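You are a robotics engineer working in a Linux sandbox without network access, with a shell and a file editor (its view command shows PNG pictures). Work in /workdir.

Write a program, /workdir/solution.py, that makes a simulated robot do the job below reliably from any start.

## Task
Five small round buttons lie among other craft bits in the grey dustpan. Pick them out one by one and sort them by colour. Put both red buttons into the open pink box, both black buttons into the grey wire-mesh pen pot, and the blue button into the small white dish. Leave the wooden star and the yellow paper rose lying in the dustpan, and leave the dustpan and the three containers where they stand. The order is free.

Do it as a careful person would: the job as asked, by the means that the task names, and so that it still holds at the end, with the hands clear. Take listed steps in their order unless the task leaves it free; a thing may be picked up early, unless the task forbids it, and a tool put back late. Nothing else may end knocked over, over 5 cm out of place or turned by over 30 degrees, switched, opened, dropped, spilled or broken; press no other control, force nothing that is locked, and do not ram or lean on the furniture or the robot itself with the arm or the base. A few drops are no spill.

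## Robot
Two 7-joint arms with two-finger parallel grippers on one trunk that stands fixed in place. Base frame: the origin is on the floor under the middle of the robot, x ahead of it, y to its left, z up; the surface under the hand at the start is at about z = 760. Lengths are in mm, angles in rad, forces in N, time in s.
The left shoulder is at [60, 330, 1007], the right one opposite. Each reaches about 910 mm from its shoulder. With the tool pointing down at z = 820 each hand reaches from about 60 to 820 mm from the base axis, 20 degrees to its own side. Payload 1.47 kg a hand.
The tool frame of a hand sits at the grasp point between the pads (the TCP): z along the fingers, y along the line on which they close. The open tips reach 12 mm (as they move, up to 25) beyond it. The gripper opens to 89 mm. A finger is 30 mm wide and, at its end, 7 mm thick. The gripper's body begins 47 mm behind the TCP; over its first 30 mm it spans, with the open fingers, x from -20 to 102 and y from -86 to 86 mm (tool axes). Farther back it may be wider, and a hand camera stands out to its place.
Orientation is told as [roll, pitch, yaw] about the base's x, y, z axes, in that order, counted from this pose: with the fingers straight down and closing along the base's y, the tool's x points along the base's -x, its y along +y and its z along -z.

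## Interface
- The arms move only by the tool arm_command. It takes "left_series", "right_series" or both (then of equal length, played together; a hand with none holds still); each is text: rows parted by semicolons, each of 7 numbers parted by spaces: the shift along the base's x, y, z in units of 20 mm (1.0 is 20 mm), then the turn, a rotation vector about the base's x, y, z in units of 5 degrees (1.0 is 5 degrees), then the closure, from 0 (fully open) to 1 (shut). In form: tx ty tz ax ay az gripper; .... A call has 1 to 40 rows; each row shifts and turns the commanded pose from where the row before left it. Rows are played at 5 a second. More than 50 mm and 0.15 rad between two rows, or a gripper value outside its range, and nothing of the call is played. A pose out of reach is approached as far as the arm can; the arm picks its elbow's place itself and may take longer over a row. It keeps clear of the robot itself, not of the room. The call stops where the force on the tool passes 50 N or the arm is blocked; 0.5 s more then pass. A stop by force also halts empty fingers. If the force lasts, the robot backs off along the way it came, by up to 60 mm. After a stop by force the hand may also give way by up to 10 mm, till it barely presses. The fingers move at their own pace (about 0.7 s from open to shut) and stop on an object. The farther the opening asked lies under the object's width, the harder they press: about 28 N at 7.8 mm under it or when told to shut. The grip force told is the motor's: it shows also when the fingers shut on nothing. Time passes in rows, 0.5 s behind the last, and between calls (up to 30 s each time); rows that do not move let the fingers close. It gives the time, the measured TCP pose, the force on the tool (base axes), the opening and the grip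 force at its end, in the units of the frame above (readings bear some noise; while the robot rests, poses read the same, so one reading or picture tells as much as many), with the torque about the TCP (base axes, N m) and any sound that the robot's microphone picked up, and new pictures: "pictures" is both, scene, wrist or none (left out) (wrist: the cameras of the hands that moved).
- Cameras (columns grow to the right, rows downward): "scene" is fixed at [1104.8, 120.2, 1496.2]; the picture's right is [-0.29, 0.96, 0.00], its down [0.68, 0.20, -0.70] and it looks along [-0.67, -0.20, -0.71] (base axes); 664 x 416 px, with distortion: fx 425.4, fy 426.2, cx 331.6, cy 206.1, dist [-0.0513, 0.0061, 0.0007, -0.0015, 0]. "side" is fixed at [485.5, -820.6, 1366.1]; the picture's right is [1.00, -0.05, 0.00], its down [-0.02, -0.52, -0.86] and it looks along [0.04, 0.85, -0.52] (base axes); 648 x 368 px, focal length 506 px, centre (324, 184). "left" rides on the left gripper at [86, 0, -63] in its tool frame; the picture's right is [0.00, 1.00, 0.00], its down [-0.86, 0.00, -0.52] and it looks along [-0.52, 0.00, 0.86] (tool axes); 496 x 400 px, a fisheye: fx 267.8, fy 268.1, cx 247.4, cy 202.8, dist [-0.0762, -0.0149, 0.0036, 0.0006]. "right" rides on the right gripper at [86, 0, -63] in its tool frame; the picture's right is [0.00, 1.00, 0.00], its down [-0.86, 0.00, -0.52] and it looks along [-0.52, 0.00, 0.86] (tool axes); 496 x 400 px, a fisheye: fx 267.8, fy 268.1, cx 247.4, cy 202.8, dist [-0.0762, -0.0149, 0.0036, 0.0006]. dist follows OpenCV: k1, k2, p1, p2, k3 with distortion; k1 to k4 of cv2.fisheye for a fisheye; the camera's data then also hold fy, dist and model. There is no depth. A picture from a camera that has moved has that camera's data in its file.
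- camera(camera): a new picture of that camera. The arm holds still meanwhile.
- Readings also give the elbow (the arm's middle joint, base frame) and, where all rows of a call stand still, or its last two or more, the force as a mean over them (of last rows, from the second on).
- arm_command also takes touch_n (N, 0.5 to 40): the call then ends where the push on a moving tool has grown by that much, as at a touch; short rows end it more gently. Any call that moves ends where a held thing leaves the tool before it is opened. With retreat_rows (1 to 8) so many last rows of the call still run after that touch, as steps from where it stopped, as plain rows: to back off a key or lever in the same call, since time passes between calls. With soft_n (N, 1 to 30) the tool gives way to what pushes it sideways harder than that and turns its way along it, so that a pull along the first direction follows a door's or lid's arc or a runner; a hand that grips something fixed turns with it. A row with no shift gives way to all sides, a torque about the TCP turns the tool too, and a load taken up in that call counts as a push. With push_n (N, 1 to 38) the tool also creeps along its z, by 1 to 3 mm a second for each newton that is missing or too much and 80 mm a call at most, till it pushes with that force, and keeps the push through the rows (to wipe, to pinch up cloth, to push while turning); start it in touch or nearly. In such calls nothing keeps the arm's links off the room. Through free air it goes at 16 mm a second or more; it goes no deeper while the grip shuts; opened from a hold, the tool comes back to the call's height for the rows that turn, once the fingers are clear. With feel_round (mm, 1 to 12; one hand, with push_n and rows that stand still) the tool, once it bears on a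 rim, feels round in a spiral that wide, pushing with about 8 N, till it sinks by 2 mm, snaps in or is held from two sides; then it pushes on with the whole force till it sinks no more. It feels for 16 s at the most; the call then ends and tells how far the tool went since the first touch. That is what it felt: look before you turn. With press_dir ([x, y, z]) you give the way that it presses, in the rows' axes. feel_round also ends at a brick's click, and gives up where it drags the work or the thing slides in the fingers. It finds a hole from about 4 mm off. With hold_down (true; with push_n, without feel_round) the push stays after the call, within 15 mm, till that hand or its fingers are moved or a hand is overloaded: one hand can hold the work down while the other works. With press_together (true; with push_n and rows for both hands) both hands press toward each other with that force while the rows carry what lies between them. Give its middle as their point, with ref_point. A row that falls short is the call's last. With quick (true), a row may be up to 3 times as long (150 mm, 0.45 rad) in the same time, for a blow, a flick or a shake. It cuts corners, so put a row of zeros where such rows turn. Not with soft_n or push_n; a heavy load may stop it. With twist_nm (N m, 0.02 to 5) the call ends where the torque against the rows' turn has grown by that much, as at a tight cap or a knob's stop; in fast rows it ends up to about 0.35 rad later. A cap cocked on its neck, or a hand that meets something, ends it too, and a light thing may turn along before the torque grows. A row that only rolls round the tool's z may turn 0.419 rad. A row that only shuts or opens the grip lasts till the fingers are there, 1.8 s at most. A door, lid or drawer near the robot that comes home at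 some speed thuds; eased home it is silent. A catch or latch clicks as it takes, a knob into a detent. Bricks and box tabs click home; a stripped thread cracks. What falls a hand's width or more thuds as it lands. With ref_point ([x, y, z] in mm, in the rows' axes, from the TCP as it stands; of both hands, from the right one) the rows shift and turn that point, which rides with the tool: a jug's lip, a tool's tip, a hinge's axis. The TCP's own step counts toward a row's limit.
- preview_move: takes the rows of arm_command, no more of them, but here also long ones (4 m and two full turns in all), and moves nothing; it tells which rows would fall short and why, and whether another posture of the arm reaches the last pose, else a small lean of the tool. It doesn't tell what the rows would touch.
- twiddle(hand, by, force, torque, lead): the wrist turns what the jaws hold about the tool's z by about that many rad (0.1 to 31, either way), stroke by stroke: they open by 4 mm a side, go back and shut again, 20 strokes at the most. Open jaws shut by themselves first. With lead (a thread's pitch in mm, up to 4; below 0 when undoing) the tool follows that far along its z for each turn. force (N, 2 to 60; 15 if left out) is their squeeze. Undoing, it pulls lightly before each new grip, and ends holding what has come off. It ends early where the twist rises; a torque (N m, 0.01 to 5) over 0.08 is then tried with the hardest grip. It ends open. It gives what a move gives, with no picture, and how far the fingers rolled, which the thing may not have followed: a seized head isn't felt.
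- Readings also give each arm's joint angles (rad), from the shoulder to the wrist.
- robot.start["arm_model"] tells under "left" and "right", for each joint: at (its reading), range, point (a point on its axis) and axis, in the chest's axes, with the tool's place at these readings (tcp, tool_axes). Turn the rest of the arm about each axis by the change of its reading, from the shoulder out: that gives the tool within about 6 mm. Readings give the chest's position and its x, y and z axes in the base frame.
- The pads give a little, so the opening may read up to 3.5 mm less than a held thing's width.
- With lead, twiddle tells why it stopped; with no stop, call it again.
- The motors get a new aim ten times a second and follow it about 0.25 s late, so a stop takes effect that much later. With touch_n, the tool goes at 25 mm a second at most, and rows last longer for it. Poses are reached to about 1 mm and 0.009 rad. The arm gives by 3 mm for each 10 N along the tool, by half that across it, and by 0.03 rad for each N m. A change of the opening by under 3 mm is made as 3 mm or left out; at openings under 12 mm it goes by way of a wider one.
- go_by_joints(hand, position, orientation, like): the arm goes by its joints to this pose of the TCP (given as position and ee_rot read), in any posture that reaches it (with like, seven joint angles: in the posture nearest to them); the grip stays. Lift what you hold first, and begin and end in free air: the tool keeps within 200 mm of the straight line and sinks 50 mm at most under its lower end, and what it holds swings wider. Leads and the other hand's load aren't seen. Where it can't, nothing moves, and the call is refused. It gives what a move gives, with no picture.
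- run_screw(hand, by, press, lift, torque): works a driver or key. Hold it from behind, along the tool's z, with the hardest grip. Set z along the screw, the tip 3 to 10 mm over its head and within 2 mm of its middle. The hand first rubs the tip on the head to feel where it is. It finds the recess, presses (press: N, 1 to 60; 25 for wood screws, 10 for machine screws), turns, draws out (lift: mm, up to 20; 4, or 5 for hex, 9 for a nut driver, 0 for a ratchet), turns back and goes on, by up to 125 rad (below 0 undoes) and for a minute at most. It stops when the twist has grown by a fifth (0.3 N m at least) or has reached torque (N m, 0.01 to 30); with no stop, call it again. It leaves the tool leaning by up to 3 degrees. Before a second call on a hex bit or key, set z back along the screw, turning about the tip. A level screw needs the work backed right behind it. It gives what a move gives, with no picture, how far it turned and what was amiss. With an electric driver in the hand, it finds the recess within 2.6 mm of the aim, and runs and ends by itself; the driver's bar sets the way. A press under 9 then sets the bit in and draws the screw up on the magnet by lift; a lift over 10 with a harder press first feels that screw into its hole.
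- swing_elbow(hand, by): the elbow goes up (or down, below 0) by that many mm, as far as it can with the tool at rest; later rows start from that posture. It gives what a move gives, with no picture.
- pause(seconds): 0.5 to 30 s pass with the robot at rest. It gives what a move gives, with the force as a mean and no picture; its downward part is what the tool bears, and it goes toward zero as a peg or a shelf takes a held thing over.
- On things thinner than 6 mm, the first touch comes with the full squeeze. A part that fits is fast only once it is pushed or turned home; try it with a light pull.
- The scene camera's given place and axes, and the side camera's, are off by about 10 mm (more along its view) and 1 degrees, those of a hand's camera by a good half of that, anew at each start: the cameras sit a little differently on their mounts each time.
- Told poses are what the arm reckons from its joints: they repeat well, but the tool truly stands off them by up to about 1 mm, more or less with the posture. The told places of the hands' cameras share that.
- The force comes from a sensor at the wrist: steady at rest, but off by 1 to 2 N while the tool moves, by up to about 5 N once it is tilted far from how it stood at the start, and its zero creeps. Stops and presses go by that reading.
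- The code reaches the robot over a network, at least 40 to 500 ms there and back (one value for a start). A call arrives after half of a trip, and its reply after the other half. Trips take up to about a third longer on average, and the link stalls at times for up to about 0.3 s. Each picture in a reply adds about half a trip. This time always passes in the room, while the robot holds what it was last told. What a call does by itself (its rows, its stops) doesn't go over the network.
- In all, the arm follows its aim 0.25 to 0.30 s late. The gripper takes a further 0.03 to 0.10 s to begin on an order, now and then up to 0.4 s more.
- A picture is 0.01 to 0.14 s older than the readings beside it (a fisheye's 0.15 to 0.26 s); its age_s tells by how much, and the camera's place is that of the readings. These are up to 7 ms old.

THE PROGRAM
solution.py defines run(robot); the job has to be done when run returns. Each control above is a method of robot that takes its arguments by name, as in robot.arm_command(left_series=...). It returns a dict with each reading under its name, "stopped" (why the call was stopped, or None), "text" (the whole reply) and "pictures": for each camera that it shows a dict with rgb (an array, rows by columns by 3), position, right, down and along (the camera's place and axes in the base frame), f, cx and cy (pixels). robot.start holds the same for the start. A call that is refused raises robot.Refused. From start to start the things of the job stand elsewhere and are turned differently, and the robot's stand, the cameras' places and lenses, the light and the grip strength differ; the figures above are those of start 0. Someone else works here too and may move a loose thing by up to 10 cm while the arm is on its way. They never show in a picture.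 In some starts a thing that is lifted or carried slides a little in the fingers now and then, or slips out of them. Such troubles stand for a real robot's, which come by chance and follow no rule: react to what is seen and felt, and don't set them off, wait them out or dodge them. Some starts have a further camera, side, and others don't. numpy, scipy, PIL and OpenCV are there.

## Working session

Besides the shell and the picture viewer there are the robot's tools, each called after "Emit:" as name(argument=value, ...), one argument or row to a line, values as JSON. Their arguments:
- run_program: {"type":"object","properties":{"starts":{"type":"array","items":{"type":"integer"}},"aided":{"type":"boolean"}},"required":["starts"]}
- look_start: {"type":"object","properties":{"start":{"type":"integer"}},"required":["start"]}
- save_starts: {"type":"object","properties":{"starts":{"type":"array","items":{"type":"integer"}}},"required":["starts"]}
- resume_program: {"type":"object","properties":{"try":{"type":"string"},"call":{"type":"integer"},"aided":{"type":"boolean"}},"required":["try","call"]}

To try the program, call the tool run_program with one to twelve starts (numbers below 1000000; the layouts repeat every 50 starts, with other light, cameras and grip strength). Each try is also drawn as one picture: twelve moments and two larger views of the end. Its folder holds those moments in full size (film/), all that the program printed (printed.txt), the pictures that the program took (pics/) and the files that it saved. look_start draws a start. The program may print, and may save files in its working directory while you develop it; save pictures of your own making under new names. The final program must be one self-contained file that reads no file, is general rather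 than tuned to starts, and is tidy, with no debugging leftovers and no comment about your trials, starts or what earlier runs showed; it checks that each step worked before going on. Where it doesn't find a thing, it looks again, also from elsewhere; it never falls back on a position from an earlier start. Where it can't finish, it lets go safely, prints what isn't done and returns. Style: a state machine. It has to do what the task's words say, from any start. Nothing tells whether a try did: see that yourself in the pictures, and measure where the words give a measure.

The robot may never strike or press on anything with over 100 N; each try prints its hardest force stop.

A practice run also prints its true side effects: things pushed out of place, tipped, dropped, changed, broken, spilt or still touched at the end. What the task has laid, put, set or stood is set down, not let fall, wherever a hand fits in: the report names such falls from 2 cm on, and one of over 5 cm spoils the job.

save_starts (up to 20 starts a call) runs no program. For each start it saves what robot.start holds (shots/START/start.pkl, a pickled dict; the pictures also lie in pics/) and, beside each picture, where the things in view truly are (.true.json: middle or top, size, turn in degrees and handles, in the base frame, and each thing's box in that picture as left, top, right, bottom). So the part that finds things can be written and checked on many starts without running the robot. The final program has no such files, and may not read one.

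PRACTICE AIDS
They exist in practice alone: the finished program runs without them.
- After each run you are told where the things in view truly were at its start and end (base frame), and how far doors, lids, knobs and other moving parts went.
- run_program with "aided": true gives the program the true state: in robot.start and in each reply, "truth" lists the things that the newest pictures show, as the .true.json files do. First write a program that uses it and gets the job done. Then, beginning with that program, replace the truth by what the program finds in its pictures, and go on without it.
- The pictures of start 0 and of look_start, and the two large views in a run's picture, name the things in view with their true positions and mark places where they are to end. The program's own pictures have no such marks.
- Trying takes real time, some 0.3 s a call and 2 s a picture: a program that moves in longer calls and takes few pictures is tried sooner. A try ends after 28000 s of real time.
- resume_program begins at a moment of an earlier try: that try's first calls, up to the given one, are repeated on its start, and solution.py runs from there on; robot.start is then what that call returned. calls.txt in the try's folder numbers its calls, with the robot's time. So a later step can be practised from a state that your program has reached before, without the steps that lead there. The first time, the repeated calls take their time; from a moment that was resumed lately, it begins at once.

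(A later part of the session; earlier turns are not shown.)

```bash
cd /workdir; cat -n src/c_motion.py
```

```text
     1	
     2	# ------------------------------------------------------------------------ poses and clearance
     3	
     4	@dataclass
     5	class Pose:
     6	    """Where the fingertips are, which way the hand's camera side faces, and how the tool leans."""
     7	    tip: np.ndarray
     8	    heading: float
     9	    lean: complex = 0j
    10	
    11	    @property
    12	    def axes(self):
    13	        return (turn([self.lean.imag, -self.lean.real, 0]) @ turn([0, 0, self.heading - np.pi])
    14	                @ DOWN)
    15	
    16	    @property
    17	    def tcp(self):
    18	        return self.tip - TIP * self.axes[:, 2]
    19	
    20	    @property
    21	    def place(self):
    22	        return complex(place_of(self.tip))
    23	
    24	    @property
    25	    def height(self):
    26	        return self.tip[2] - TABLE
    27	
    28	    @property
    29	    def wrist(self):
    30	        along = self.axes[:, 2]
    31	        flange = self.tip - WRIST_BACK * along
    32	        inward = SHOULDER - flange
    33	        inward = inward - (inward @ along) * along
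    34	        return flange + WRIST_OFFSET * inward / np.linalg.norm(inward)
    35	
    36	    @property
    37	    def in_reach(self):
    38	        return WRIST_RANGE[0] < np.linalg.norm(self.wrist - SHOULDER) < WRIST_RANGE[1]
    39	
    40	    def moved(self, shift):
    41	        return replace(self, tip=self.tip + shift)
    42	
    43	    def lifted(self, height):
    44	        """This pose moved straight up till the fingertips are so high."""
    45	        return self.moved((height - self.height) * UP)
    46	
    47	    def backed(self, height):
    48	        """This pose drawn back along the fingers till their tips are so high."""
    49	        along = self.axes[:, 2]
    50	        return self.moved(along * (height - self.height) / along[2])
    51	
    52	    def towards(self, other, share):
    53	        return Pose(self.tip + share * (other.tip - self.tip),
    54	                    self.heading + share * (other.heading - self.heading),
    55	                    self.lean + share * (other.lean - self.lean))
    56	
    57	
    58	def bearing(place):
    59	    """The direction from the shoulder to a place; the last joint is centred at this heading."""
    60	    return float(np.angle(place - place_of(SHOULDER)))
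    61	
    62	
    63	def leans(place):
    64	    """Leans of the tool away from or towards the shoulder, from none to the most."""
    65	    outward = abs(place - place_of(SHOULDER)) > 400
    66	    return np.radians(np.arange(0, 58, 2)) * unit(bearing(place)) * (1 if outward else -0.5)
    67	
    68	
    69	def looking_at(place, height, swing=0.0, stand_off=0.0):
    70	    """The least leaning pose from which the camera sees a place; stand_off brings it overhead."""
    71	    heading = bearing(place) + swing
    72	    for lean in leans(place):
    73	        pose = Pose(point(place - stand_off * unit(heading)), heading, lean).backed(height)
    74	        if pose.in_reach:
    75	            break
    76	    return pose
    77	
    78	
    79	def hand_blocks(opening):
    80	    """The hand as blocks (lowest corner, highest corner) in tool axes, from the fingertips."""
    81	    half = opening / 2
    82	    blocks = [((-21, -54, -102), (30, 54, -72)), ((-30, -54, -120), (30, 54, -102)),
    83	              ((-45, -54, -300), (45, 54, -120)), ((-64, -20, -150), (-30, 20, -105)),
    84	              ((30, -20, -135), (114, 20, -92))]
    85	    for width, thickness, low, high in ((16, 7.5, 0, 45), (10, 16, 11, 45), (10, 27, 45, 52),
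    86	                                        (10, 42, 52, 60), (10, 56, 60, 75)):
    87	        blocks += [((-width, half, -high), (width, half + thickness, -low)),
    88	                   ((-width, -half - thickness, -high), (width, -half, -low))]
    89	    return np.array(blocks, float)
    90	
    91	
    92	def clearance(pose, opening, cloud):
    93	    """The gap between the obstacle points and the hand or the forearm; below 0 they overlap."""
    94	    blocks, wrist = hand_blocks(opening), pose.wrist
    95	    local = (cloud - pose.tip) @ pose.axes
    96	    local = local[(np.abs(local[:, 1]) < 105) & (np.abs(local[:, 0]) < 45 - 1.5 * local[:, 2]), None]
    97	    outside = np.maximum(blocks[:, 0] - local, local - blocks[:, 1])
    98	    gaps = np.linalg.norm(np.maximum(outside, 0), axis=2) + np.minimum(outside.max(2), 0)
    99	    forearm = wrist + np.outer([0, 60, 120], (SHOULDER - wrist) / np.linalg.norm(SHOULDER - wrist))
   100	    return min(gaps.min(initial=25.0), cdist(cloud, forearm).min(initial=np.inf) - 48)
   101	
   102	
   103	def body(name, thing):
   104	    """Points on the parts of a thing that the hand could run into."""
   105	    def stack(*layers):
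   106	        return np.vstack([point(thing.world(places), height) for places, height in layers])
   107	
   108	    if name == "pan":
   109	        a, b = PAN_HALF
   110	        side = line(-a, a, 4)
   111	        slope = np.interp(side.real, [-a, 48], [4, PAN_HEIGHT])
   112	        back = line(a - 1j * b, a + 1j * b, 4)
   113	        return stack(*[(side + 1j * y, slope * share) for y in (-b + 1, b - 1) for share in (0.4, 1)],
   114	                     (back, 20), (back, PAN_HEIGHT), (back - 14, PAN_HEIGHT),
   115	                     (line(a, a + 128) + 10j, 62), (line(a, a + 128) - 10j, 62))
   116	    if name == "box":
   117	        return stack(*[(polyline(corners_of(np.subtract(BOX_HALF, 1)), 4), height)
   118	                       for height in (6, 15, 27, BOX_HEIGHT)])
   119	    if name == "pot":
   120	        return stack(*[(circle(POT_RADIUS, 40), height) for height in (8, 30, 55, 78, POT_HEIGHT)])
   121	    if name == "dish":
   122	        return stack((circle(DISH_RADIUS - 1), DISH_HEIGHT), (circle(35), 19), (circle(29), 13))
   123	    if name == "bottle":
   124	        return stack(*[(circle(BOTTLE_RADIUS + 3, 16), height) for height in (10, 35, 60, 90)],
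   125	                     (circle(15, 12), 110), (circle(10, 8), BOTTLE_HEIGHT))
   126	    return stack((circle(BUTTON_RADIUS if name == "button" else 15, 16), 6))
   127	
   128	
   129	def gap_to(name, thing, places):
   130	    """How far places lie outside a thing's outline; below 0 they are inside."""
   131	    local = thing.local(places)
   132	    if name in RADIUS:
   133	        return np.abs(local) - RADIUS[name]
   134	    half = PAN_HALF if name == "pan" else BOX_HALF
   135	    return np.maximum(np.abs(local.real) - half[0], np.abs(local.imag) - half[1])
   136	
   137	
   138	def ground(things, places):
   139	    """The height of what a button would lie on: the dustpan's lip is a ramp, the dish is hollow."""
   140	    inward = things["pan"].local(places).real + PAN_HALF[0]
   141	    profiles = {"pan": np.interp(inward, [0, 41, 45, 50], [0, 7, 5, FLOOR["pan"]]),
   142	                "box": FLOOR["box"],
   143	                "dish": np.interp(np.abs(places - things["dish"].place), [22, 30], [7, 13])}
   144	    return sum(np.where(gap_to(name, things[name], places) < 0, height, 0.0)
   145	               for name, height in profiles.items())
   146	
   147	
   148	# ---------------------------------------------------------------------------------- planning
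   149	
   150	def path_clearance(pose, opening, cloud):
   151	    """The least clearance at a pose and on the ways to and from it."""
   152	    stages = [pose, pose.moved(12 * UP), pose.moved(40 * UP), pose.backed(pose.height + 40)]
   153	    return min(clearance(stage, opening, cloud) for stage in stages)
   154	
   155	
   156	def corner_rise(lean):
   157	    """How much higher than their lower corner the middle of leaning fingertips is."""
   158	    return FINGER_HALF * np.sin(abs(lean))
   159	
   160	
   161	def stances(place, step, most):
   162	    """Poses at a place for many headings, each leaning along its heading no more than it must."""
   163	    for swing in np.radians(np.arange(-135, 136, step)):
   164	        heading = bearing(place) + swing
   165	        for tilt in np.radians(np.arange(0, most + 1, 2) if abs(swing) < 1.4 else [0]):
   166	            pose = Pose(point(place, 5), heading, tilt * unit(heading))
   167	            if pose.in_reach:
   168	                yield pose, swing
   169	                break
   170	
   171	
   172	def plan_grasp(place, things, cloud, attempt):
   173	    """The pose and opening that straddle a button best, or None if the fingers can't get at it.
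   174	
   175	    The button is thin, so the fingertips must come down to what it lies on, and they must close
   176	    on nothing else.  Each further attempt prefers another turn of the hand.
   177	    """
   178	    liked = (0.0, 1.2, -1.2, 0.6)[attempt % 4]
   179	    sole = block((-FINGER_HALF, 0, FINGER_HALF), (-1, 1), (0,))
   180	    options = []
   181	    for stance, swing in stances(place, 15, 14):
   182	        slope = np.tan(abs(stance.lean))
   183	        for offset, opening in product((0, -6, 6, -10, 10), (OPEN, 29.0)):
   184	            along = sole[:, 0] + offset
   185	            under = ground(things, place + (along + 1j * sole[:, 1] * (opening / 2 + 4))
   186	                           * unit(stance.heading))
   187	            level = (under - along * slope).max()
   188	            shortfall = max(0.0, level - ground(things, place))
   189	            pose = replace(stance, tip=point(place + offset * unit(stance.heading),
   190	                                             level + offset * slope))
   191	            if shortfall > 1.4 or min(clearance(pose, width, cloud) for width in (14, 22)) < 0:
   192	                continue
   193	            room = path_clearance(pose, opening, cloud)
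   194	            if room > 0:
   195	                cost = abs(swing - liked) + 0.3 * abs(offset) + 0.4 * (OPEN - opening) + 8 * shortfall
   196	                options.append((min(room, 9.0) - 0.8 * cost, pose, opening))
   197	    return max(options, key=lambda option: option[0])[1:] if options else None
   198	
   199	
   200	def presses(place, height):
   201	    """Ways to put a fingertip on top of a button: (cost, pose, opening).
   202	
   203	    The shut fingers may overlap just a part of it; one finger alone gets into a narrow slot.
   204	    """
   205	    for stance, swing in stances(place, 15, 44):
   206	        forward, tilt = unit(stance.heading), abs(stance.lean)
   207	        alongs = np.array([0, -5, 5]) + FINGER_HALF * np.cos(tilt) if tilt else (0, -7, 7, -18, 18)
   208	        for side, along in product((0, -1, 1), alongs):
   209	            roll = -1j * side * forward * ROLL
   210	            for across in (0, -3, 3) if side else (0, -5, 5, -10, 10):
   211	                spread = side * (OPEN / 2 + 4)
   212	                pose = Pose(point(place + forward * (along + 1j * (across - spread)),
   213	                                  height + corner_rise(tilt) + abs(spread) * ROLL),
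   214	                            stance.heading, stance.lean + roll)
   215	                aside = np.hypot(along - alongs[0], across * 1.5)
   216	                yield abs(swing) + 0.25 * aside + 10 * tilt + 4 * abs(side), pose, OPEN * abs(side)
   217	
   218	
   219	def sweep_clearance(pose, opening, shift, cloud):
   220	    return min(path_clearance(pose.moved(shift), opening, cloud),
   221	               *(clearance(pose.moved(share * shift), opening, cloud) for share in (0.25, 0.5, 0.75)))
   222	
   223	
   224	def plan_drag(place, things, cloud):
   225	    """The pose, opening and shift that slide a button to where it can be grasped, or None."""
   226	    low = place_of(cloud[(cloud[:, 2] < TABLE + 35) & (cloud[:, 2] > TABLE + 5)])
   227	    paths = place + np.outer(np.outer([30, 55, 110], circle(1, 24) * unit(things["pan"].yaw)),
   228	                             np.linspace(0, 1, 16))
   229	    room, heights = distance_to(paths, low), ground(things, paths)
   230	    ends = paths[:, -1]
   231	    uneven = np.ptp(ground(things, ends[:, None] + circle(24, 12)), axis=1)
   232	    far = np.maximum(np.abs(ends - place_of(SHOULDER)) - UPRIGHT_REACH, 0)
   233	    merit = np.minimum(room[:, -1], 36) - 3 * uneven - 0.4 * far - 0.1 * np.abs(ends - place)
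   234	    free = (room.min(1) >= np.minimum(room[:, 0], 15) - 2.5) & (ends.real > TABLE_EDGE + 40) \
   235	        & (heights.max(1) < heights[:, 0] + 1) & (merit > merit.max() - 60)
   236	    options = []
   237	    for cost, pose, opening in sorted(presses(place, heights[0, 0] + BUTTON_HEIGHT), key=lambda p: p[0]):
   238	        if clearance(pose, opening, cloud) > 0:
   239	            options.append((min(path_clearance(pose, opening, cloud), 4.0) - cost, pose, opening))
   240	        if len(options) == 60:
   241	            break
   242	    options = sorted(options, key=lambda option: -option[0])[:8]
   243	    for end, (_, pose, opening) in product(ends[free][np.argsort(-merit[free])][:12], options):
   244	        shift = point(end) - point(place)
   245	        if pose.moved(shift).in_reach and sweep_clearance(pose, opening, shift, cloud) > -0.5:
   246	            return pose, opening, shift
   247	    return None
   248	
   249	
   250	def plan_topple(button, things, cloud):
   251	    """The pose, opening and shift that push over a button that stands on its edge, or None."""
   252	    options = []
   253	    for veer in np.radians([0, 180, 30, -30, 150, -150]):
   254	        way = unit(button.yaw + veer)
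   255	        start, shift = button.place - 26 * way, point(34 * way) - point(0)
   256	        for stance, swing in stances(start, 30, 44):
   257	            pose = stance.lifted(ground(things, button.place) + 12 + corner_rise(stance.lean))
   258	            room = min(path_clearance(pose, 0.0, cloud), sweep_clearance(pose, 0.0, shift, cloud))
   259	            if room > 0:
   260	                cost = abs(swing) + 10 * abs(stance.lean) + 6 * abs(np.sin(veer))
   261	                options.append((min(room, 15.0) - cost, pose, 0.0, shift))
   262	    return max(options, key=lambda option: option[0])[1:] if options else None
   263	
   264	
   265	SHUN = {"box": ([5, 35], [6, 0]), "dish": ([5, 30], [40, 0]),          # gaps, and their costs
   266	        "pot": ([10, 30, 60], [100, 5, 0]), "bottle": ([40, 75], [60, 0])}
   267	
   268	
   269	def hazard(places, things, bits, goal):
   270	    """The cost of carrying a button over places: what the hand could hit there, and how hard it
   271	    would be to fetch the button if it slipped."""
   272	    def within(gap, full, none, cost):
   273	        return np.interp(gap, [full, none], [cost, 0])
   274	
   275	    gaps = {name: gap_to(name, thing, places) for name, thing in things.items()}
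   276	    along = things["pan"].local(places).real + PAN_HALF[0]
   277	    walls = {**gaps, "pan": np.maximum(gaps["pan"], 2 * (35 - along))}
   278	    nearest, second = np.sort(list(walls.values()), axis=0)[:2]
   279	    return 1 + within(distance_to(places, bits), 12, 30, 6) \
   280	        + within(places.real, TABLE_EDGE, TABLE_EDGE + 60, 15) \
   281	        + np.interp(np.abs(places - place_of(SHOULDER)) - UPRIGHT_REACH, [0, 120, 200], [0, 3, 20]) \
   282	        + within(np.abs(gaps["pan"]), 12, 35, 1) * np.interp(along, [10, 30, 110, 200], [1, 3, 5, 40]) \
   283	        + within(nearest + second, 40, 65, 30) * (nearest > -10) \
   284	        + within(gaps["pot"], 55, 65, 1) * within(gaps[goal], 20, 45, 60) * (goal != "pot") \
   285	        + sum(np.interp(gaps[name], *SHUN[name]) for name in gaps.keys() - {"pan", goal})
   286	
   287	
   288	def plan_route(start, end, things, bits, goal):
   289	    """The corners of the cheapest way from start to end."""
   290	    middle = (start + end) / 2
   291	    field = hazard(middle + grid(480, 8.0), things, bits, goal)
   292	    nodes = (middle + grid(abs(end - start) / 2 + 110, 32.0)).ravel()
   293	    nodes = np.r_[start, end, nodes[np.abs(nodes - start) + np.abs(nodes - end)
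   294	                                    < abs(end - start) + 260]]
   295	    legs = nodes - nodes[:, None]
   296	    cost = np.zeros(legs.shape)
   297	    for share in np.linspace(0.025, 0.975, 20):
   298	        cells = (nodes[:, None] + share * legs - middle) / 8.0 + (1 + 1j) * (len(field) // 2)
   299	        rows, columns = (np.clip(np.rint(part), 0, len(field) - 1).astype(int)
   300	                         for part in (cells.real, cells.imag))
   301	        cost += field[rows, columns] * np.abs(legs) / 20
   302	    previous = dijkstra(np.where(np.abs(legs) < 260, cost + 20, 0), indices=1,
   303	                        return_predecessors=True)[1]
   304	    route = [0]
   305	    while route[-1] != 1:
   306	        route.append(previous[route[-1]])
   307	    return nodes[route]
   308	
   309	
   310	def carry_poses(start, route, goal, things):
   311	    """Poses along a route, as low as what stands there allows."""
   312	    tall = np.vstack([body(name, things[name]) for name in things.keys() & {"pot", "bottle"}])
   313	    low = np.vstack([body(name, things[name]) for name in ("pan", "box")])
   314	    places, poses = polyline(route, 18), []
   315	    for place, share in zip(places, np.linspace(0, 1, len(places))):
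   316	        pose = replace(start.towards(goal, share), tip=point(place, CARRY))
   317	        if not pose.in_reach:
   318	            pose.lean = looking_at(place, CARRY).lean
   319	        while clearance(pose, RELEASE, tall) < 16 or clearance(pose, RELEASE, low) < 3:
   320	            pose = pose.moved(1.5 * UP)
   321	        poses.append(pose)
   322	    heights = maximum_filter1d([pose.height for pose in poses], 3)
   323	    return [pose.lifted(height) for pose, height in zip(poses, heights)] + [goal]
   324	
   325	
   326	def plan_release(name, thing, cloud, taken):
   327	    """The pose that sets a button down in a container, clear of its walls and of what is in it."""
   328	    spots = {"box": [complex(x, y) for x in np.linspace(-50, 50, 5) for y in (-30, 0, 30)],
   329	             "dish": np.array([0, 7]) * unit(bearing(thing.place) - thing.yaw), "pot": [0j]}[name]
   330	    floor = POT_HEIGHT - POT_DEPTH if name == "pot" else FLOOR[name]
   331	    options = []
   332	    for spot in spots:
   333	        place = thing.world(spot)
   334	        crowding = sum(max(0.0, 40 - abs(spot - other)) for other in taken)
   335	        beyond = max(0.0, abs(place - place_of(SHOULDER)) - abs(thing.place - place_of(SHOULDER)))
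   336	        usable = [lean for lean in leans(place)
   337	                  if all(Pose(point(place, h), 0.0, lean).in_reach for h in (floor, GATE[name]))]
   338	        for lean in usable[:1] + usable[5:16:5] * (name == "dish"):
   339	            for swing in np.radians(np.arange(-120, 121, 30) if abs(lean) < 0.2 else [-25, 0, 25]):
   340	                pose = Pose(point(place, floor + corner_rise(lean)), bearing(place) + swing, lean)
   341	                room = path_clearance(pose, RELEASE, cloud)
   342	                cost = 1.5 * abs(swing) + 12 * abs(lean) + 0.04 * abs(spot) + 0.5 * crowding \
   343	                    + 0.2 * beyond
   344	                options.append((min(room, 20.0) - cost, pose))
   345	    return max(options, key=lambda option: option[0])[1] if options else None
   346	
   347	
   348	# -------------------------------------------------------------------------------------- hand
   349	
   350	class Hand:
   351	    """The right hand: moves through poses, grips and looks."""
   352	
   353	    def __init__(self, robot):
   354	        self.robot, self.reading = robot, robot.start
   355	        self.lens = Lens()
   356	        self.opening = FULL_OPENING
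   357	
   358	    @property
   359	    def pose(self):
   360	        axes = Rotation.from_euler("xyz", self.reading["right_ee_rot"]).as_matrix() @ DOWN
   361	        tip = np.asarray(self.reading["right_position"], float) + TIP * axes[:, 2]
   362	        slant = complex(*axes[:2, 2])
   363	        lean = complex(unit(np.angle(slant)) * np.arctan2(abs(slant), -axes[2, 2]))
   364	        upright = turn([-lean.imag, lean.real, 0]) @ axes
   365	        about = bearing(place_of(tip)) - self.reading["right_joint angles"][6]
   366	        return Pose(tip, about + wrap(np.angle(complex(*upright[:2, 0])) - about), lean)
   367	
   368	    @property
   369	    def empty(self):
   370	        return self.opening != GRIP
   371	
   372	    @property
   373	    def holding(self):
   374	        return not self.empty and 19.5 < self.reading["right_width"] < 23.2
   375	
   376	    def _row(self, shift=(0, 0, 0), rotation=(0, 0, 0)):
   377	        values = [*np.divide(shift, 20), *np.degrees(rotation) / 5, 1 - self.opening / FULL_OPENING]
   378	        return " ".join(f"{value:.5f}" for value in values)
   379	
   380	    def _play(self, rows, look=False, **options):
   381	        for first in range(0, len(rows), 40):
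   382	            pictures = "wrist" if look and first + 40 >= len(rows) else "none"
   383	            self.reading = self.robot.arm_command(right_series=";".join(rows[first:first + 40]),
   384	                                                  pictures=pictures, **options)
   385	            if self.reading["stopped"]:
   386	                return False
   387	        return True
   388	
   389	    def move(self, *poses, step=35.0, look=False, **options):
   390	        """Go through the poses in straight lines.  Returns False if the call was cut short."""
   391	        rows, start = [], self.pose
   392	        for goal in poses:
   393	            swing = abs(goal.heading - start.heading) + abs(goal.lean - start.lean)
   394	            count = int(max(np.linalg.norm(goal.tcp - start.tcp) / step, swing / 0.13)) + 1
   395	            stages = [start.towards(goal, share) for share in np.linspace(0, 1, count + 1)]
   396	            rows += [self._row(b.tcp - a.tcp, Rotation.from_matrix(b.axes @ a.axes.T).as_rotvec())
   397	                     for a, b in zip(stages, stages[1:])]
   398	            start = goal
   399	        return self._play(rows + [self._row()] * (2 if look else 0), look, **options)
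   400	
   401	    def feel(self, *poses, step=5.0, look=False):
   402	        """Go on slowly till something is touched.  Returns whether it was."""
   403	        return not self.move(*poses, step=step, look=look, touch_n=3.0)
   404	
   405	    def touch_down(self, pose, overshoot):
   406	        """Feel the way straight down to a pose, gently for the last of it and a little beyond."""
   407	        return self.feel(pose.lifted(self.pose.height), pose.moved(12 * UP)) \
   408	            or self.feel(pose.moved(-overshoot * UP), step=2.0)
   409	
   410	    def grip(self, opening, rise=0.0):
   411	        self.opening, before = opening, self._row(UP * rise)
   412	        self._play([before] * (rise != 0) + [self._row()] * 2)
   413	
   414	    def view(self):
   415	        """What the camera shows where the hand now stands."""
   416	        pictures = self.reading.get("pictures") or {}
   417	        if "right" not in pictures:
   418	            self._play([self._row()] * 2, look=True)
   419	            pictures = self.reading.get("pictures") or {}
   420	        if "right" not in pictures:
   421	            pictures = self.robot.camera(camera="right")["pictures"]
   422	        return View(pictures["right"], self.lens, self.reading["right_width"], self.holding)
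   423	
   424	    def park_left(self):
   425	        shift = np.array([300.0, 470.0, 1130.0]) - self.reading["left_position"]
   426	        count = int(np.linalg.norm(shift) / 40) + 1
   427	        row = " ".join(f"{value:.5f}" for value in shift / count / 20) + " 0 0 0 0"
   428	        self.reading = self.robot.arm_command(left_series=";".join([row] * count))
   429	
```

```bash
cd /workdir; cat -n src/d_job.py
```

```text
     1	
     2	# --------------------------------------------------------------------------------------- job
     3	
     4	SURVEY = (340 - 170j, 470 + 110j, 600 - 200j, 800 - 40j)
     5	SEARCH = [complex(x, y * way) for x, way in ((340, 1), (540, -1), (740, 1))
     6	          for y in (320, 110, -110, -320)]
     7	WORK_AREA = (580 - 50j, 420.0)
     8	MAX_STEPS = 260
     9	
    10	
    11	class Sorter:
    12	    """The state machine.  Each state is a method that returns the next state, or None at the end."""
    13	
    14	    def __init__(self, robot):
    15	        self.hand = Hand(robot)
    16	        self.things = {}                        # pan, containers and bottle, by name
    17	        self.counted = {colour: 0 for colour in HOME}    # buttons known to be in their container
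    18	        self.taken = []                         # where the buttons in the box lie, in its own axes
    19	        self.survey_views = []
    20	        self.rounds = {"survey": 0, "calibrate": 0, "search": 0}
    21	        self.calibrated = False
    22	        self.relocated = False                  # the container ahead has just been seen from above
    23	        self.button = None                      # the one being fetched
    24	        self.bits = np.empty((0, 3))            # points on the small things around it
    25	        self.target = None                      # the pose to grasp, drag or release at
    26	        self.pull = None                        # the shift of a drag
    27	        self.lost = None                        # a button astray: its colour and where to look
    28	        self.losses = []                        # all places where one was lost
    29	        self.itinerary = []                     # places still to be searched
    30	        self.misses = []                        # places where an attempt on a button failed
    31	        self.problems = []
    32	
    33	    # ---- helpers
    34	
    35	    def obstacles(self):
    36	        return np.vstack([body(name, thing) for name, thing in self.things.items()])
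    37	
    38	    def surface(self, place):
    39	        for name in ("pot", "dish", "box", "pan"):
    40	            if gap_to(name, self.things[name], place) < (-8 if name == "dish" else 0):
    41	                return name
    42	        return "table"
    43	
    44	    def misses_at(self, place):
    45	        return sum(abs(place - miss) < 15 for miss in self.misses)
    46	
    47	    def travel(self, goal, look=False):
    48	        """Go to a pose, or to above it, high enough to clear everything."""
    49	        here, height = self.hand.pose, TRAVEL
    50	        if "bottle" in self.things \
    51	                and np.abs(line(here.place, goal.place) - self.things["bottle"].place).min() < 70:
    52	            height = BOTTLE_HEIGHT + 15
    53	        clear = here.lifted(max(here.height, CARRY))
    54	        poses = [pose for pose in (clear, clear.backed(height)) if pose.height > here.height + 3]
    55	        return self.hand.move(*poses, goal.backed(max(goal.height, height)), look=look)
    56	
    57	    def look(self, place, height, swing=0.0, stand_off=0.0):
    58	        self.travel(looking_at(place, height, swing, stand_off), look=True)
    59	        return self.hand.view()
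    60	
    61	    def locate(self, view, name, centre, reach):
    62	        if name == "dish" and "pot" in self.things:
    63	            pot = self.things["pot"].world(circle(POT_RADIUS + 4, 24))
    64	            view = view.without(np.vstack([point(pot), point(pot, POT_HEIGHT)]))
    65	        return match(view, SHAPES[name], centre, reach)
    66	
    67	    def track(self, view, name, aside=False):
    68	        """Find a thing again near where it last was.  Returns whether it was seen.
    69	
    70	        One that is seen from aside is only updated if it has clearly been moved.
    71	        """
    72	        known, shape = self.things[name], SHAPES[name]
    73	        found = self.locate(view, name, known.place, 125)
    74	        if abs(found.place - known.place) > 14:
    75	            unmoved = self.locate(view, name, known.place, 6)
    76	            found = unmoved if unmoved.score > found.score - 0.1 else found
    77	        moved = abs(found.place - known.place) > 14
    78	        if found.score < (shape.accept if moved else shape.confirm):
    79	            return False
    80	        if moved or not aside:
    81	            self.things[name] = found
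    82	        return True
    83	
    84	    def track_around(self, view, place, but=None):
    85	        for name in SHAPES.keys() - {but}:
    86	            known = self.things[name].place
    87	            if abs(known - place) < 90:
    88	                self.track(view, name)
    89	            elif abs(known - place) < 330 and view.sees(point(known + circle(50, 16), 20)).mean() > 0.8:
    90	                self.track(view, name, aside=True)
    91	
    92	    def masked(self, view):
    93	        """The view without the pan's back, whose comb and handle have button-like marks."""
    94	        pan, (a, b) = self.things["pan"], PAN_HALF
    95	        for xs, ys, zs in (((a - 3, a + 4), (-b - 3, b + 3), (0, PAN_HEIGHT)),
    96	                           ((a - 16, a + 4), (-b - 3, b + 3), (PAN_HEIGHT,)),
    97	                           ((a + 70, a + 135), (-16, 16), (50, 66))):
    98	            part = block(xs, np.linspace(*ys, 5), zs)
    99	            view = view.without(point(pan.world(place_of(part)), part[:, 2]))
   100	        return view
   101	
   102	    def buttons(self, view, place, reach, **options):
   103	        return find_buttons(self.masked(view), place, reach, **options)
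   104	
   105	    def astray(self, button):
   106	        """Whether a button is not in its container, can be reached and has not been given up."""
   107	        return self.surface(button.place) not in ("pot", HOME.get(button.colour)) \
   108	            and button.place.real > TABLE_EDGE and looking_at(button.place, CARRY).in_reach \
   109	            and self.misses_at(button.place) < 5
   110	
   111	    def strays(self, view, place, reach):
   112	        return [button for button in self.buttons(view, place, reach) if self.astray(button)]
   113	
   114	    def upended(self, view, place):
   115	        return [button for colour in self.missing()
   116	                for button in find_upended(self.masked(view), place, 150, colour) if self.astray(button)]
   117	
   118	    def note_bits(self, view):
   119	        """Remember the other buttons and the yellow bits around the chosen button."""
   120	        centre = self.button.place
   121	        places = (centre + grid(180, 3.0))[Plan(view, centre, 180, 3.0, 8).cue("yellow") > 0]
   122	        places = places[np.abs(places - centre) > 13]
   123	        others = [body("button", b) for b in self.buttons(view, centre, 180, accept=0.6)
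   124	                  if abs(b.place - centre) > 12]
   125	        self.bits = np.vstack([point(places, 6), point(places, 14), *others])
   126	
   127	    def lose(self, place):
   128	        self.lost, self.relocated = Thing(place, colour=self.button.colour), False
   129	        self.losses.append(place)
   130	
   131	    def contents(self, colour, enough):
   132	        """Count the buttons of a colour in their container, from more sides if they are too few."""
   133	        name, best = HOME[colour], []
   134	        for swing in (0.0, 0.9, -0.9):
   135	            view = self.look(self.things[name].place, TRAVEL + 10, swing, 70 * (name == "pot"))
   136	            self.track(view, name)
   137	            thing = self.things[name]
   138	            seen = [b.place for b in find_buttons(view, thing.place, 120, FLOOR[name])
   139	                    if b.colour == colour and gap_to(name, thing, b.place) < -8]
   140	            best = max(best, seen, key=len)
   141	            if len(best) >= enough:
   142	                break
   143	        if name == "box":
   144	            self.taken = [self.things[name].local(place) for place in best]
   145	        return len(best)
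   146	
   147	    # ---- states
   148	
   149	    def start(self):
   150	        self.hand.park_left()
   151	        self.hand.grip(OPEN)
   152	        return self.survey
   153	
   154	    def survey(self):
   155	        """Photograph the table from above; later rounds do it from other sides."""
   156	        self.rounds["survey"] += 1
   157	        if self.rounds["survey"] > 5:
   158	            self.problems.append("the dustpan or a container could not be found")
   159	            return self.finish
   160	        swing, height = ((0.0, 300), (-0.9, 240), (0.9, 240))[(self.rounds["survey"] - 1) % 3]
   161	        self.survey_views = [self.look(place, height, swing) for place in SURVEY]
   162	        return self.identify
   163	
   164	    def identify(self):
   165	        """Find the dustpan in the survey and, once the camera is calibrated, the rest."""
   166	        for name in SHAPES if self.calibrated else ("pan",):
   167	            found = max((self.locate(view, name, *WORK_AREA) for view in self.survey_views),
   168	                        key=lambda thing: thing.score)
   169	            if found.score < SHAPES[name].accept:
   170	                return self.survey
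   171	            self.things[name] = found
   172	        if not self.calibrated:
   173	            return self.calibrate
   174	        bottle = find_bottle(self.survey_views, self.things["dish"].place, 260)
   175	        if bottle.score > 0.0:
   176	            self.things["bottle"] = bottle
   177	        return self.choose if self.hand.empty else self.carry
   178	
   179	    def calibrate(self):
   180	        """See the buttons from several sides, to learn how the camera sits on the hand."""
   181	        self.rounds["calibrate"] += 1
   182	        twist = 0.4 * (self.rounds["calibrate"] - 1)
   183	        views = []
   184	        for spot, height, swing in ((0, 190, 0.0), (30j, 130, 1.4), (-20 - 30j, 130, -0.2),
   185	                                    (20, 135, -1.6)):
   186	            views.append(self.look(self.things["pan"].world(spot), height, swing - twist))
   187	            if len(views) == 1 and not self.track(views[0], "pan"):
   188	                return self.survey
   189	        agreed = calibrate(self.hand.lens, views, self.things["pan"].place)
   190	        self.calibrated = agreed or self.rounds["calibrate"] >= 3
   191	        return self.identify if self.calibrated else self.calibrate
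   192	
   193	    def choose(self):
   194	        """Look for a button to fetch: one that was lost, or else the foremost in the dustpan."""
   195	        lost, self.lost = self.lost, None
   196	        for swing in (0.0, -1.0, 1.0):
   197	            place = (lost or self.things["pan"]).place
   198	            view = self.look(place, 165, swing)
   199	            self.track_around(view, place)
   200	            pan = self.things["pan"]
   201	            strays = self.strays(view, (lost or pan).place, 170)
   202	            wanted = [b for b in strays if b.colour in ([lost.colour] if lost else HOME)]
   203	            if wanted:
   204	                self.button = min(wanted, key=lambda b: 100 * self.misses_at(b.place) - 200 * b.score
   205	                                  + (abs(b.place - place) if lost else pan.local(b.place).real))
   206	                self.note_bits(view)
   207	                return self.reach
   208	            if not strays and not self.missing():
   209	                break
   210	        return self.choose if lost else self.audit
   211	
   212	    def reach(self):
   213	        """Bring the fingers over the button, and aim them from close by unless a wall hides it."""
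   214	        place, tried = self.button.place, self.misses_at(self.button.place)
   215	        walls = self.obstacles()
   216	        cloud = np.vstack([walls, self.bits])
   217	        grasp = plan_grasp(place, self.things, cloud, tried)
   218	        drag = plan_drag(place, self.things, cloud) if grasp is None or tried in (2, 4) else None
   219	        if drag:
   220	            pose, self.hand.opening, self.pull = drag
   221	        elif grasp:
   222	            pose, self.hand.opening = grasp
   223	        else:
   224	            return self.missed
   225	        if not self.travel(pose) or self.hand.feel(pose.backed(AIM), look=True):
   226	            return self.missed
   227	        near = [b.place for b in self.buttons(self.hand.view(), place, 20, accept=0.35,
   228	                                              floor=ground(self.things, place))
   229	                if b.colour in (self.button.colour, "glare") and abs(b.place - place) < 8]
   230	        if not near and distance_to(place, place_of(walls)) > 32:
   231	            return self.missed
   232	        self.target = pose.moved(point(near[0]) - point(place)) if near and not drag else pose
   233	        return self.drag if drag else self.grasp
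   234	
   235	    def topple(self):
   236	        """Make sure from overhead that a button stands on its edge, and push it over."""
   237	        place = self.button.place
   238	        self.misses += [place] * 2
   239	        view = self.look(place, TRAVEL, 0.4, 50)
   240	        seen = [b for b in find_upended(view, place, 40, self.button.colour) if abs(b.place - place) < 10]
   241	        if not seen:
   242	            return self.search
   243	        plan = plan_topple(seen[0], self.things, np.vstack([self.obstacles(), self.bits]))
   244	        if plan:
   245	            pose, self.hand.opening, shift = plan
   246	            if self.travel(pose):
   247	                self.hand.feel(pose.lifted(CARRY), pose, pose.moved(shift))
   248	        self.lose(place)
   249	        return self.choose
   250	
   251	    def drag(self):
   252	        """Slide a button that the fingers can't straddle to where they can, with a light press."""
   253	        if not self.hand.touch_down(self.target, 3) or self.hand.pose.height > self.target.height + 5:
   254	            return self.missed
   255	        self.hand.move(self.hand.pose.moved(self.pull), step=3, push_n=4.0, press_dir=[0, 0, -1])
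   256	        self.misses.append(self.button.place)
   257	        self.lose(self.button.place + complex(place_of(self.pull)))
   258	        return self.choose
   259	
   260	    def grasp(self):
   261	        """Touch down beside the button, pinch it by its edge and lift it."""
   262	        if not self.hand.touch_down(self.target, 6) or self.hand.pose.height > self.target.height + 4:
   263	            return self.missed
   264	        straddle = self.hand.opening
   265	        self.hand.grip(GRIP)
   266	        if not self.hand.holding:
   267	            self.hand.grip(straddle)
   268	            return self.missed
   269	        self.hand.move(self.hand.pose.moved(10 * UP), step=5)
   270	        return self.carry
   271	
   272	    def missed(self):
   273	        self.misses.append(self.button.place)
   274	        if self.surface(self.button.place) != "pan":
   275	            self.lose(self.button.place)
   276	        return self.choose
   277	
   278	    def carry(self):
   279	        """Take the button to just above its container's rim, and correct the aim from there.
   280	
   281	        It is carried low and clear of the other containers, so that a slip does little harm.
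   282	        """
   283	        name = HOME[self.button.colour]
   284	        before = self.things[name]
   285	        pose = plan_release(name, before, self.obstacles(), self.taken if name == "box" else [])
   286	        if pose is None:
   287	            self.problems.append(f"the {name} is out of reach")
   288	            return self.finish
   289	        here, gate = self.hand.pose, pose.lifted(GATE[name])
   290	        route = plan_route(here.place, gate.place, self.things, place_of(self.bits), name)
   291	        arrived = self.hand.holding and self.hand.move(*carry_poses(here, route, gate, self.things),
   292	                                                       step=24, look=True)
   293	        if not self.hand.holding:
   294	            return self.dropped
   295	        checked, self.relocated = self.relocated, False
   296	        if not arrived or not (self.track(self.hand.view(), name) or checked):
   297	            return self.relocate
   298	        shift = self.things[name].place - before.place
   299	        if abs(shift) > 14:
   300	            return self.carry
   301	        self.target = pose if name == "box" else pose.moved(point(shift) - point(0))
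   302	        return self.lower
   303	
   304	    def relocate(self):
   305	        """The container is not where it was: look for it from higher up."""
   306	        name = HOME[self.button.colour]
   307	        for height, swing in ((165, 0.0), (220, 0.6), (220, -0.8)):
   308	            view = self.look(self.things[name].place, height, swing, 70)
   309	            if not self.hand.holding:
   310	                return self.dropped
   311	            if self.track(view, name):
   312	                self.track_around(view, self.things[name].place, but=name)
   313	                self.relocated = True
   314	                return self.carry
   315	        return self.survey
   316	
   317	    def lower(self):
   318	        """Go down till the button touches the floor or, in the pot, as deep as the hand fits."""
   319	        name = HOME[self.button.colour]
   320	        self.hand.touch_down(self.target, 0 if name == "pot" else 4)
   321	        if not self.hand.holding:
   322	            return self.release
   323	        error = self.hand.pose.tip - self.target.tip
   324	        if abs(place_of(error)) > 8 + 15 * abs(self.target.lean) \
   325	                or error[2] > (4 if name == "pot" else 14):
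   326	            self.hand.move(self.hand.pose.lifted(GATE[name]))
   327	            return self.carry
   328	        return self.release
   329	
   330	    def release(self):
   331	        """Let go, and see from above that the button lies in its container."""
   332	        colour, spot = self.button.colour, self.hand.pose.place
   333	        in_pot, before = HOME[colour] == "pot", self.counted[colour]
   334	        self.hand.grip(RELEASE, rise=0.0 if in_pot else 1.0)
   335	        seen = self.contents(colour, 1 if in_pot else before + 1)
   336	        self.counted[colour] = before + 1 if in_pot and seen else seen
   337	        if self.counted[colour] <= before:
   338	            self.lose(spot)
   339	        return self.choose
   340	
   341	    def dropped(self):
   342	        print(f"a {self.button.colour} button slipped out of the fingers")
   343	        self.lose(self.hand.pose.place)
   344	        self.hand.opening = OPEN
   345	        return self.choose
   346	
   347	    def audit(self):
   348	        """The dustpan is empty: check that every container holds what it should.
   349	
   350	        In the narrow pot one button may hide the other.
   351	        """
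   352	        for colour, name in HOME.items():
   353	            hidden = name == "pot" and self.counted[colour] >= WANTED[colour]
   354	            seen = self.contents(colour, 1 if hidden else WANTED[colour])
   355	            self.counted[colour] = WANTED[colour] if hidden and seen else seen
   356	        return self.search if self.missing() else self.finish
   357	
   358	    def missing(self):
   359	        return [colour for colour in HOME if self.counted[colour] < WANTED[colour]]
   360	
   361	    def search(self):
   362	        """Look for a button that is still missing: where one was lost, then all over the table."""
   363	        if not self.itinerary:
   364	            self.rounds["search"] += 1
   365	            if self.rounds["search"] > 3:
   366	                return self.finish
   367	            self.itinerary = self.losses[::-1][:3] + SEARCH
   368	        place = self.itinerary.pop(0)
   369	        view = self.look(place, 190, (0.5, -0.8, 0.0)[self.rounds["search"] - 1])
   370	        for button in self.strays(view, place, 200):
   371	            if button.colour in self.missing():
   372	                self.lost = button
   373	                return self.choose
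   374	        upended = self.upended(view, place)
   375	        if not upended:
   376	            return self.search
   377	        self.button = upended[0]
   378	        self.note_bits(view)
   379	        return self.topple
   380	
   381	    def finish(self):
   382	        """Put down whatever is still held, take the hand clear and say what is left undone."""
   383	        if self.hand.holding:
   384	            pose = looking_at(self.things["pan"].world(-20), FLOOR["pan"])
   385	            self.travel(pose)
   386	            self.hand.touch_down(pose, 4)
   387	            self.hand.grip(RELEASE, rise=1.0)
   388	        self.travel(looking_at(450 - 200j, 280))
   389	        return None
   390	
   391	    def run(self):
   392	        state = self.start
   393	        for step in range(MAX_STEPS + 1):
   394	            if step == MAX_STEPS:
   395	                self.problems.append("gave up after too many attempts")
   396	                state = self.finish
   397	            try:
   398	                state = state()
   399	            except self.hand.robot.Refused as refusal:
   400	                self.problems.append(f"the robot refused a move ({refusal})")
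   401	                state = None if state == self.finish else self.finish
   402	            if state is None:
   403	                break
   404	        self.problems += [f"only {self.counted[colour]} of {WANTED[colour]} {colour} seen in the "
   405	                          f"{HOME[colour]}" for colour in self.missing()]
   406	        print("not done: " + "; ".join(self.problems) if self.problems else "all buttons sorted")
   407	
   408	
   409	def run(robot):
   410	    Sorter(robot).run()
```

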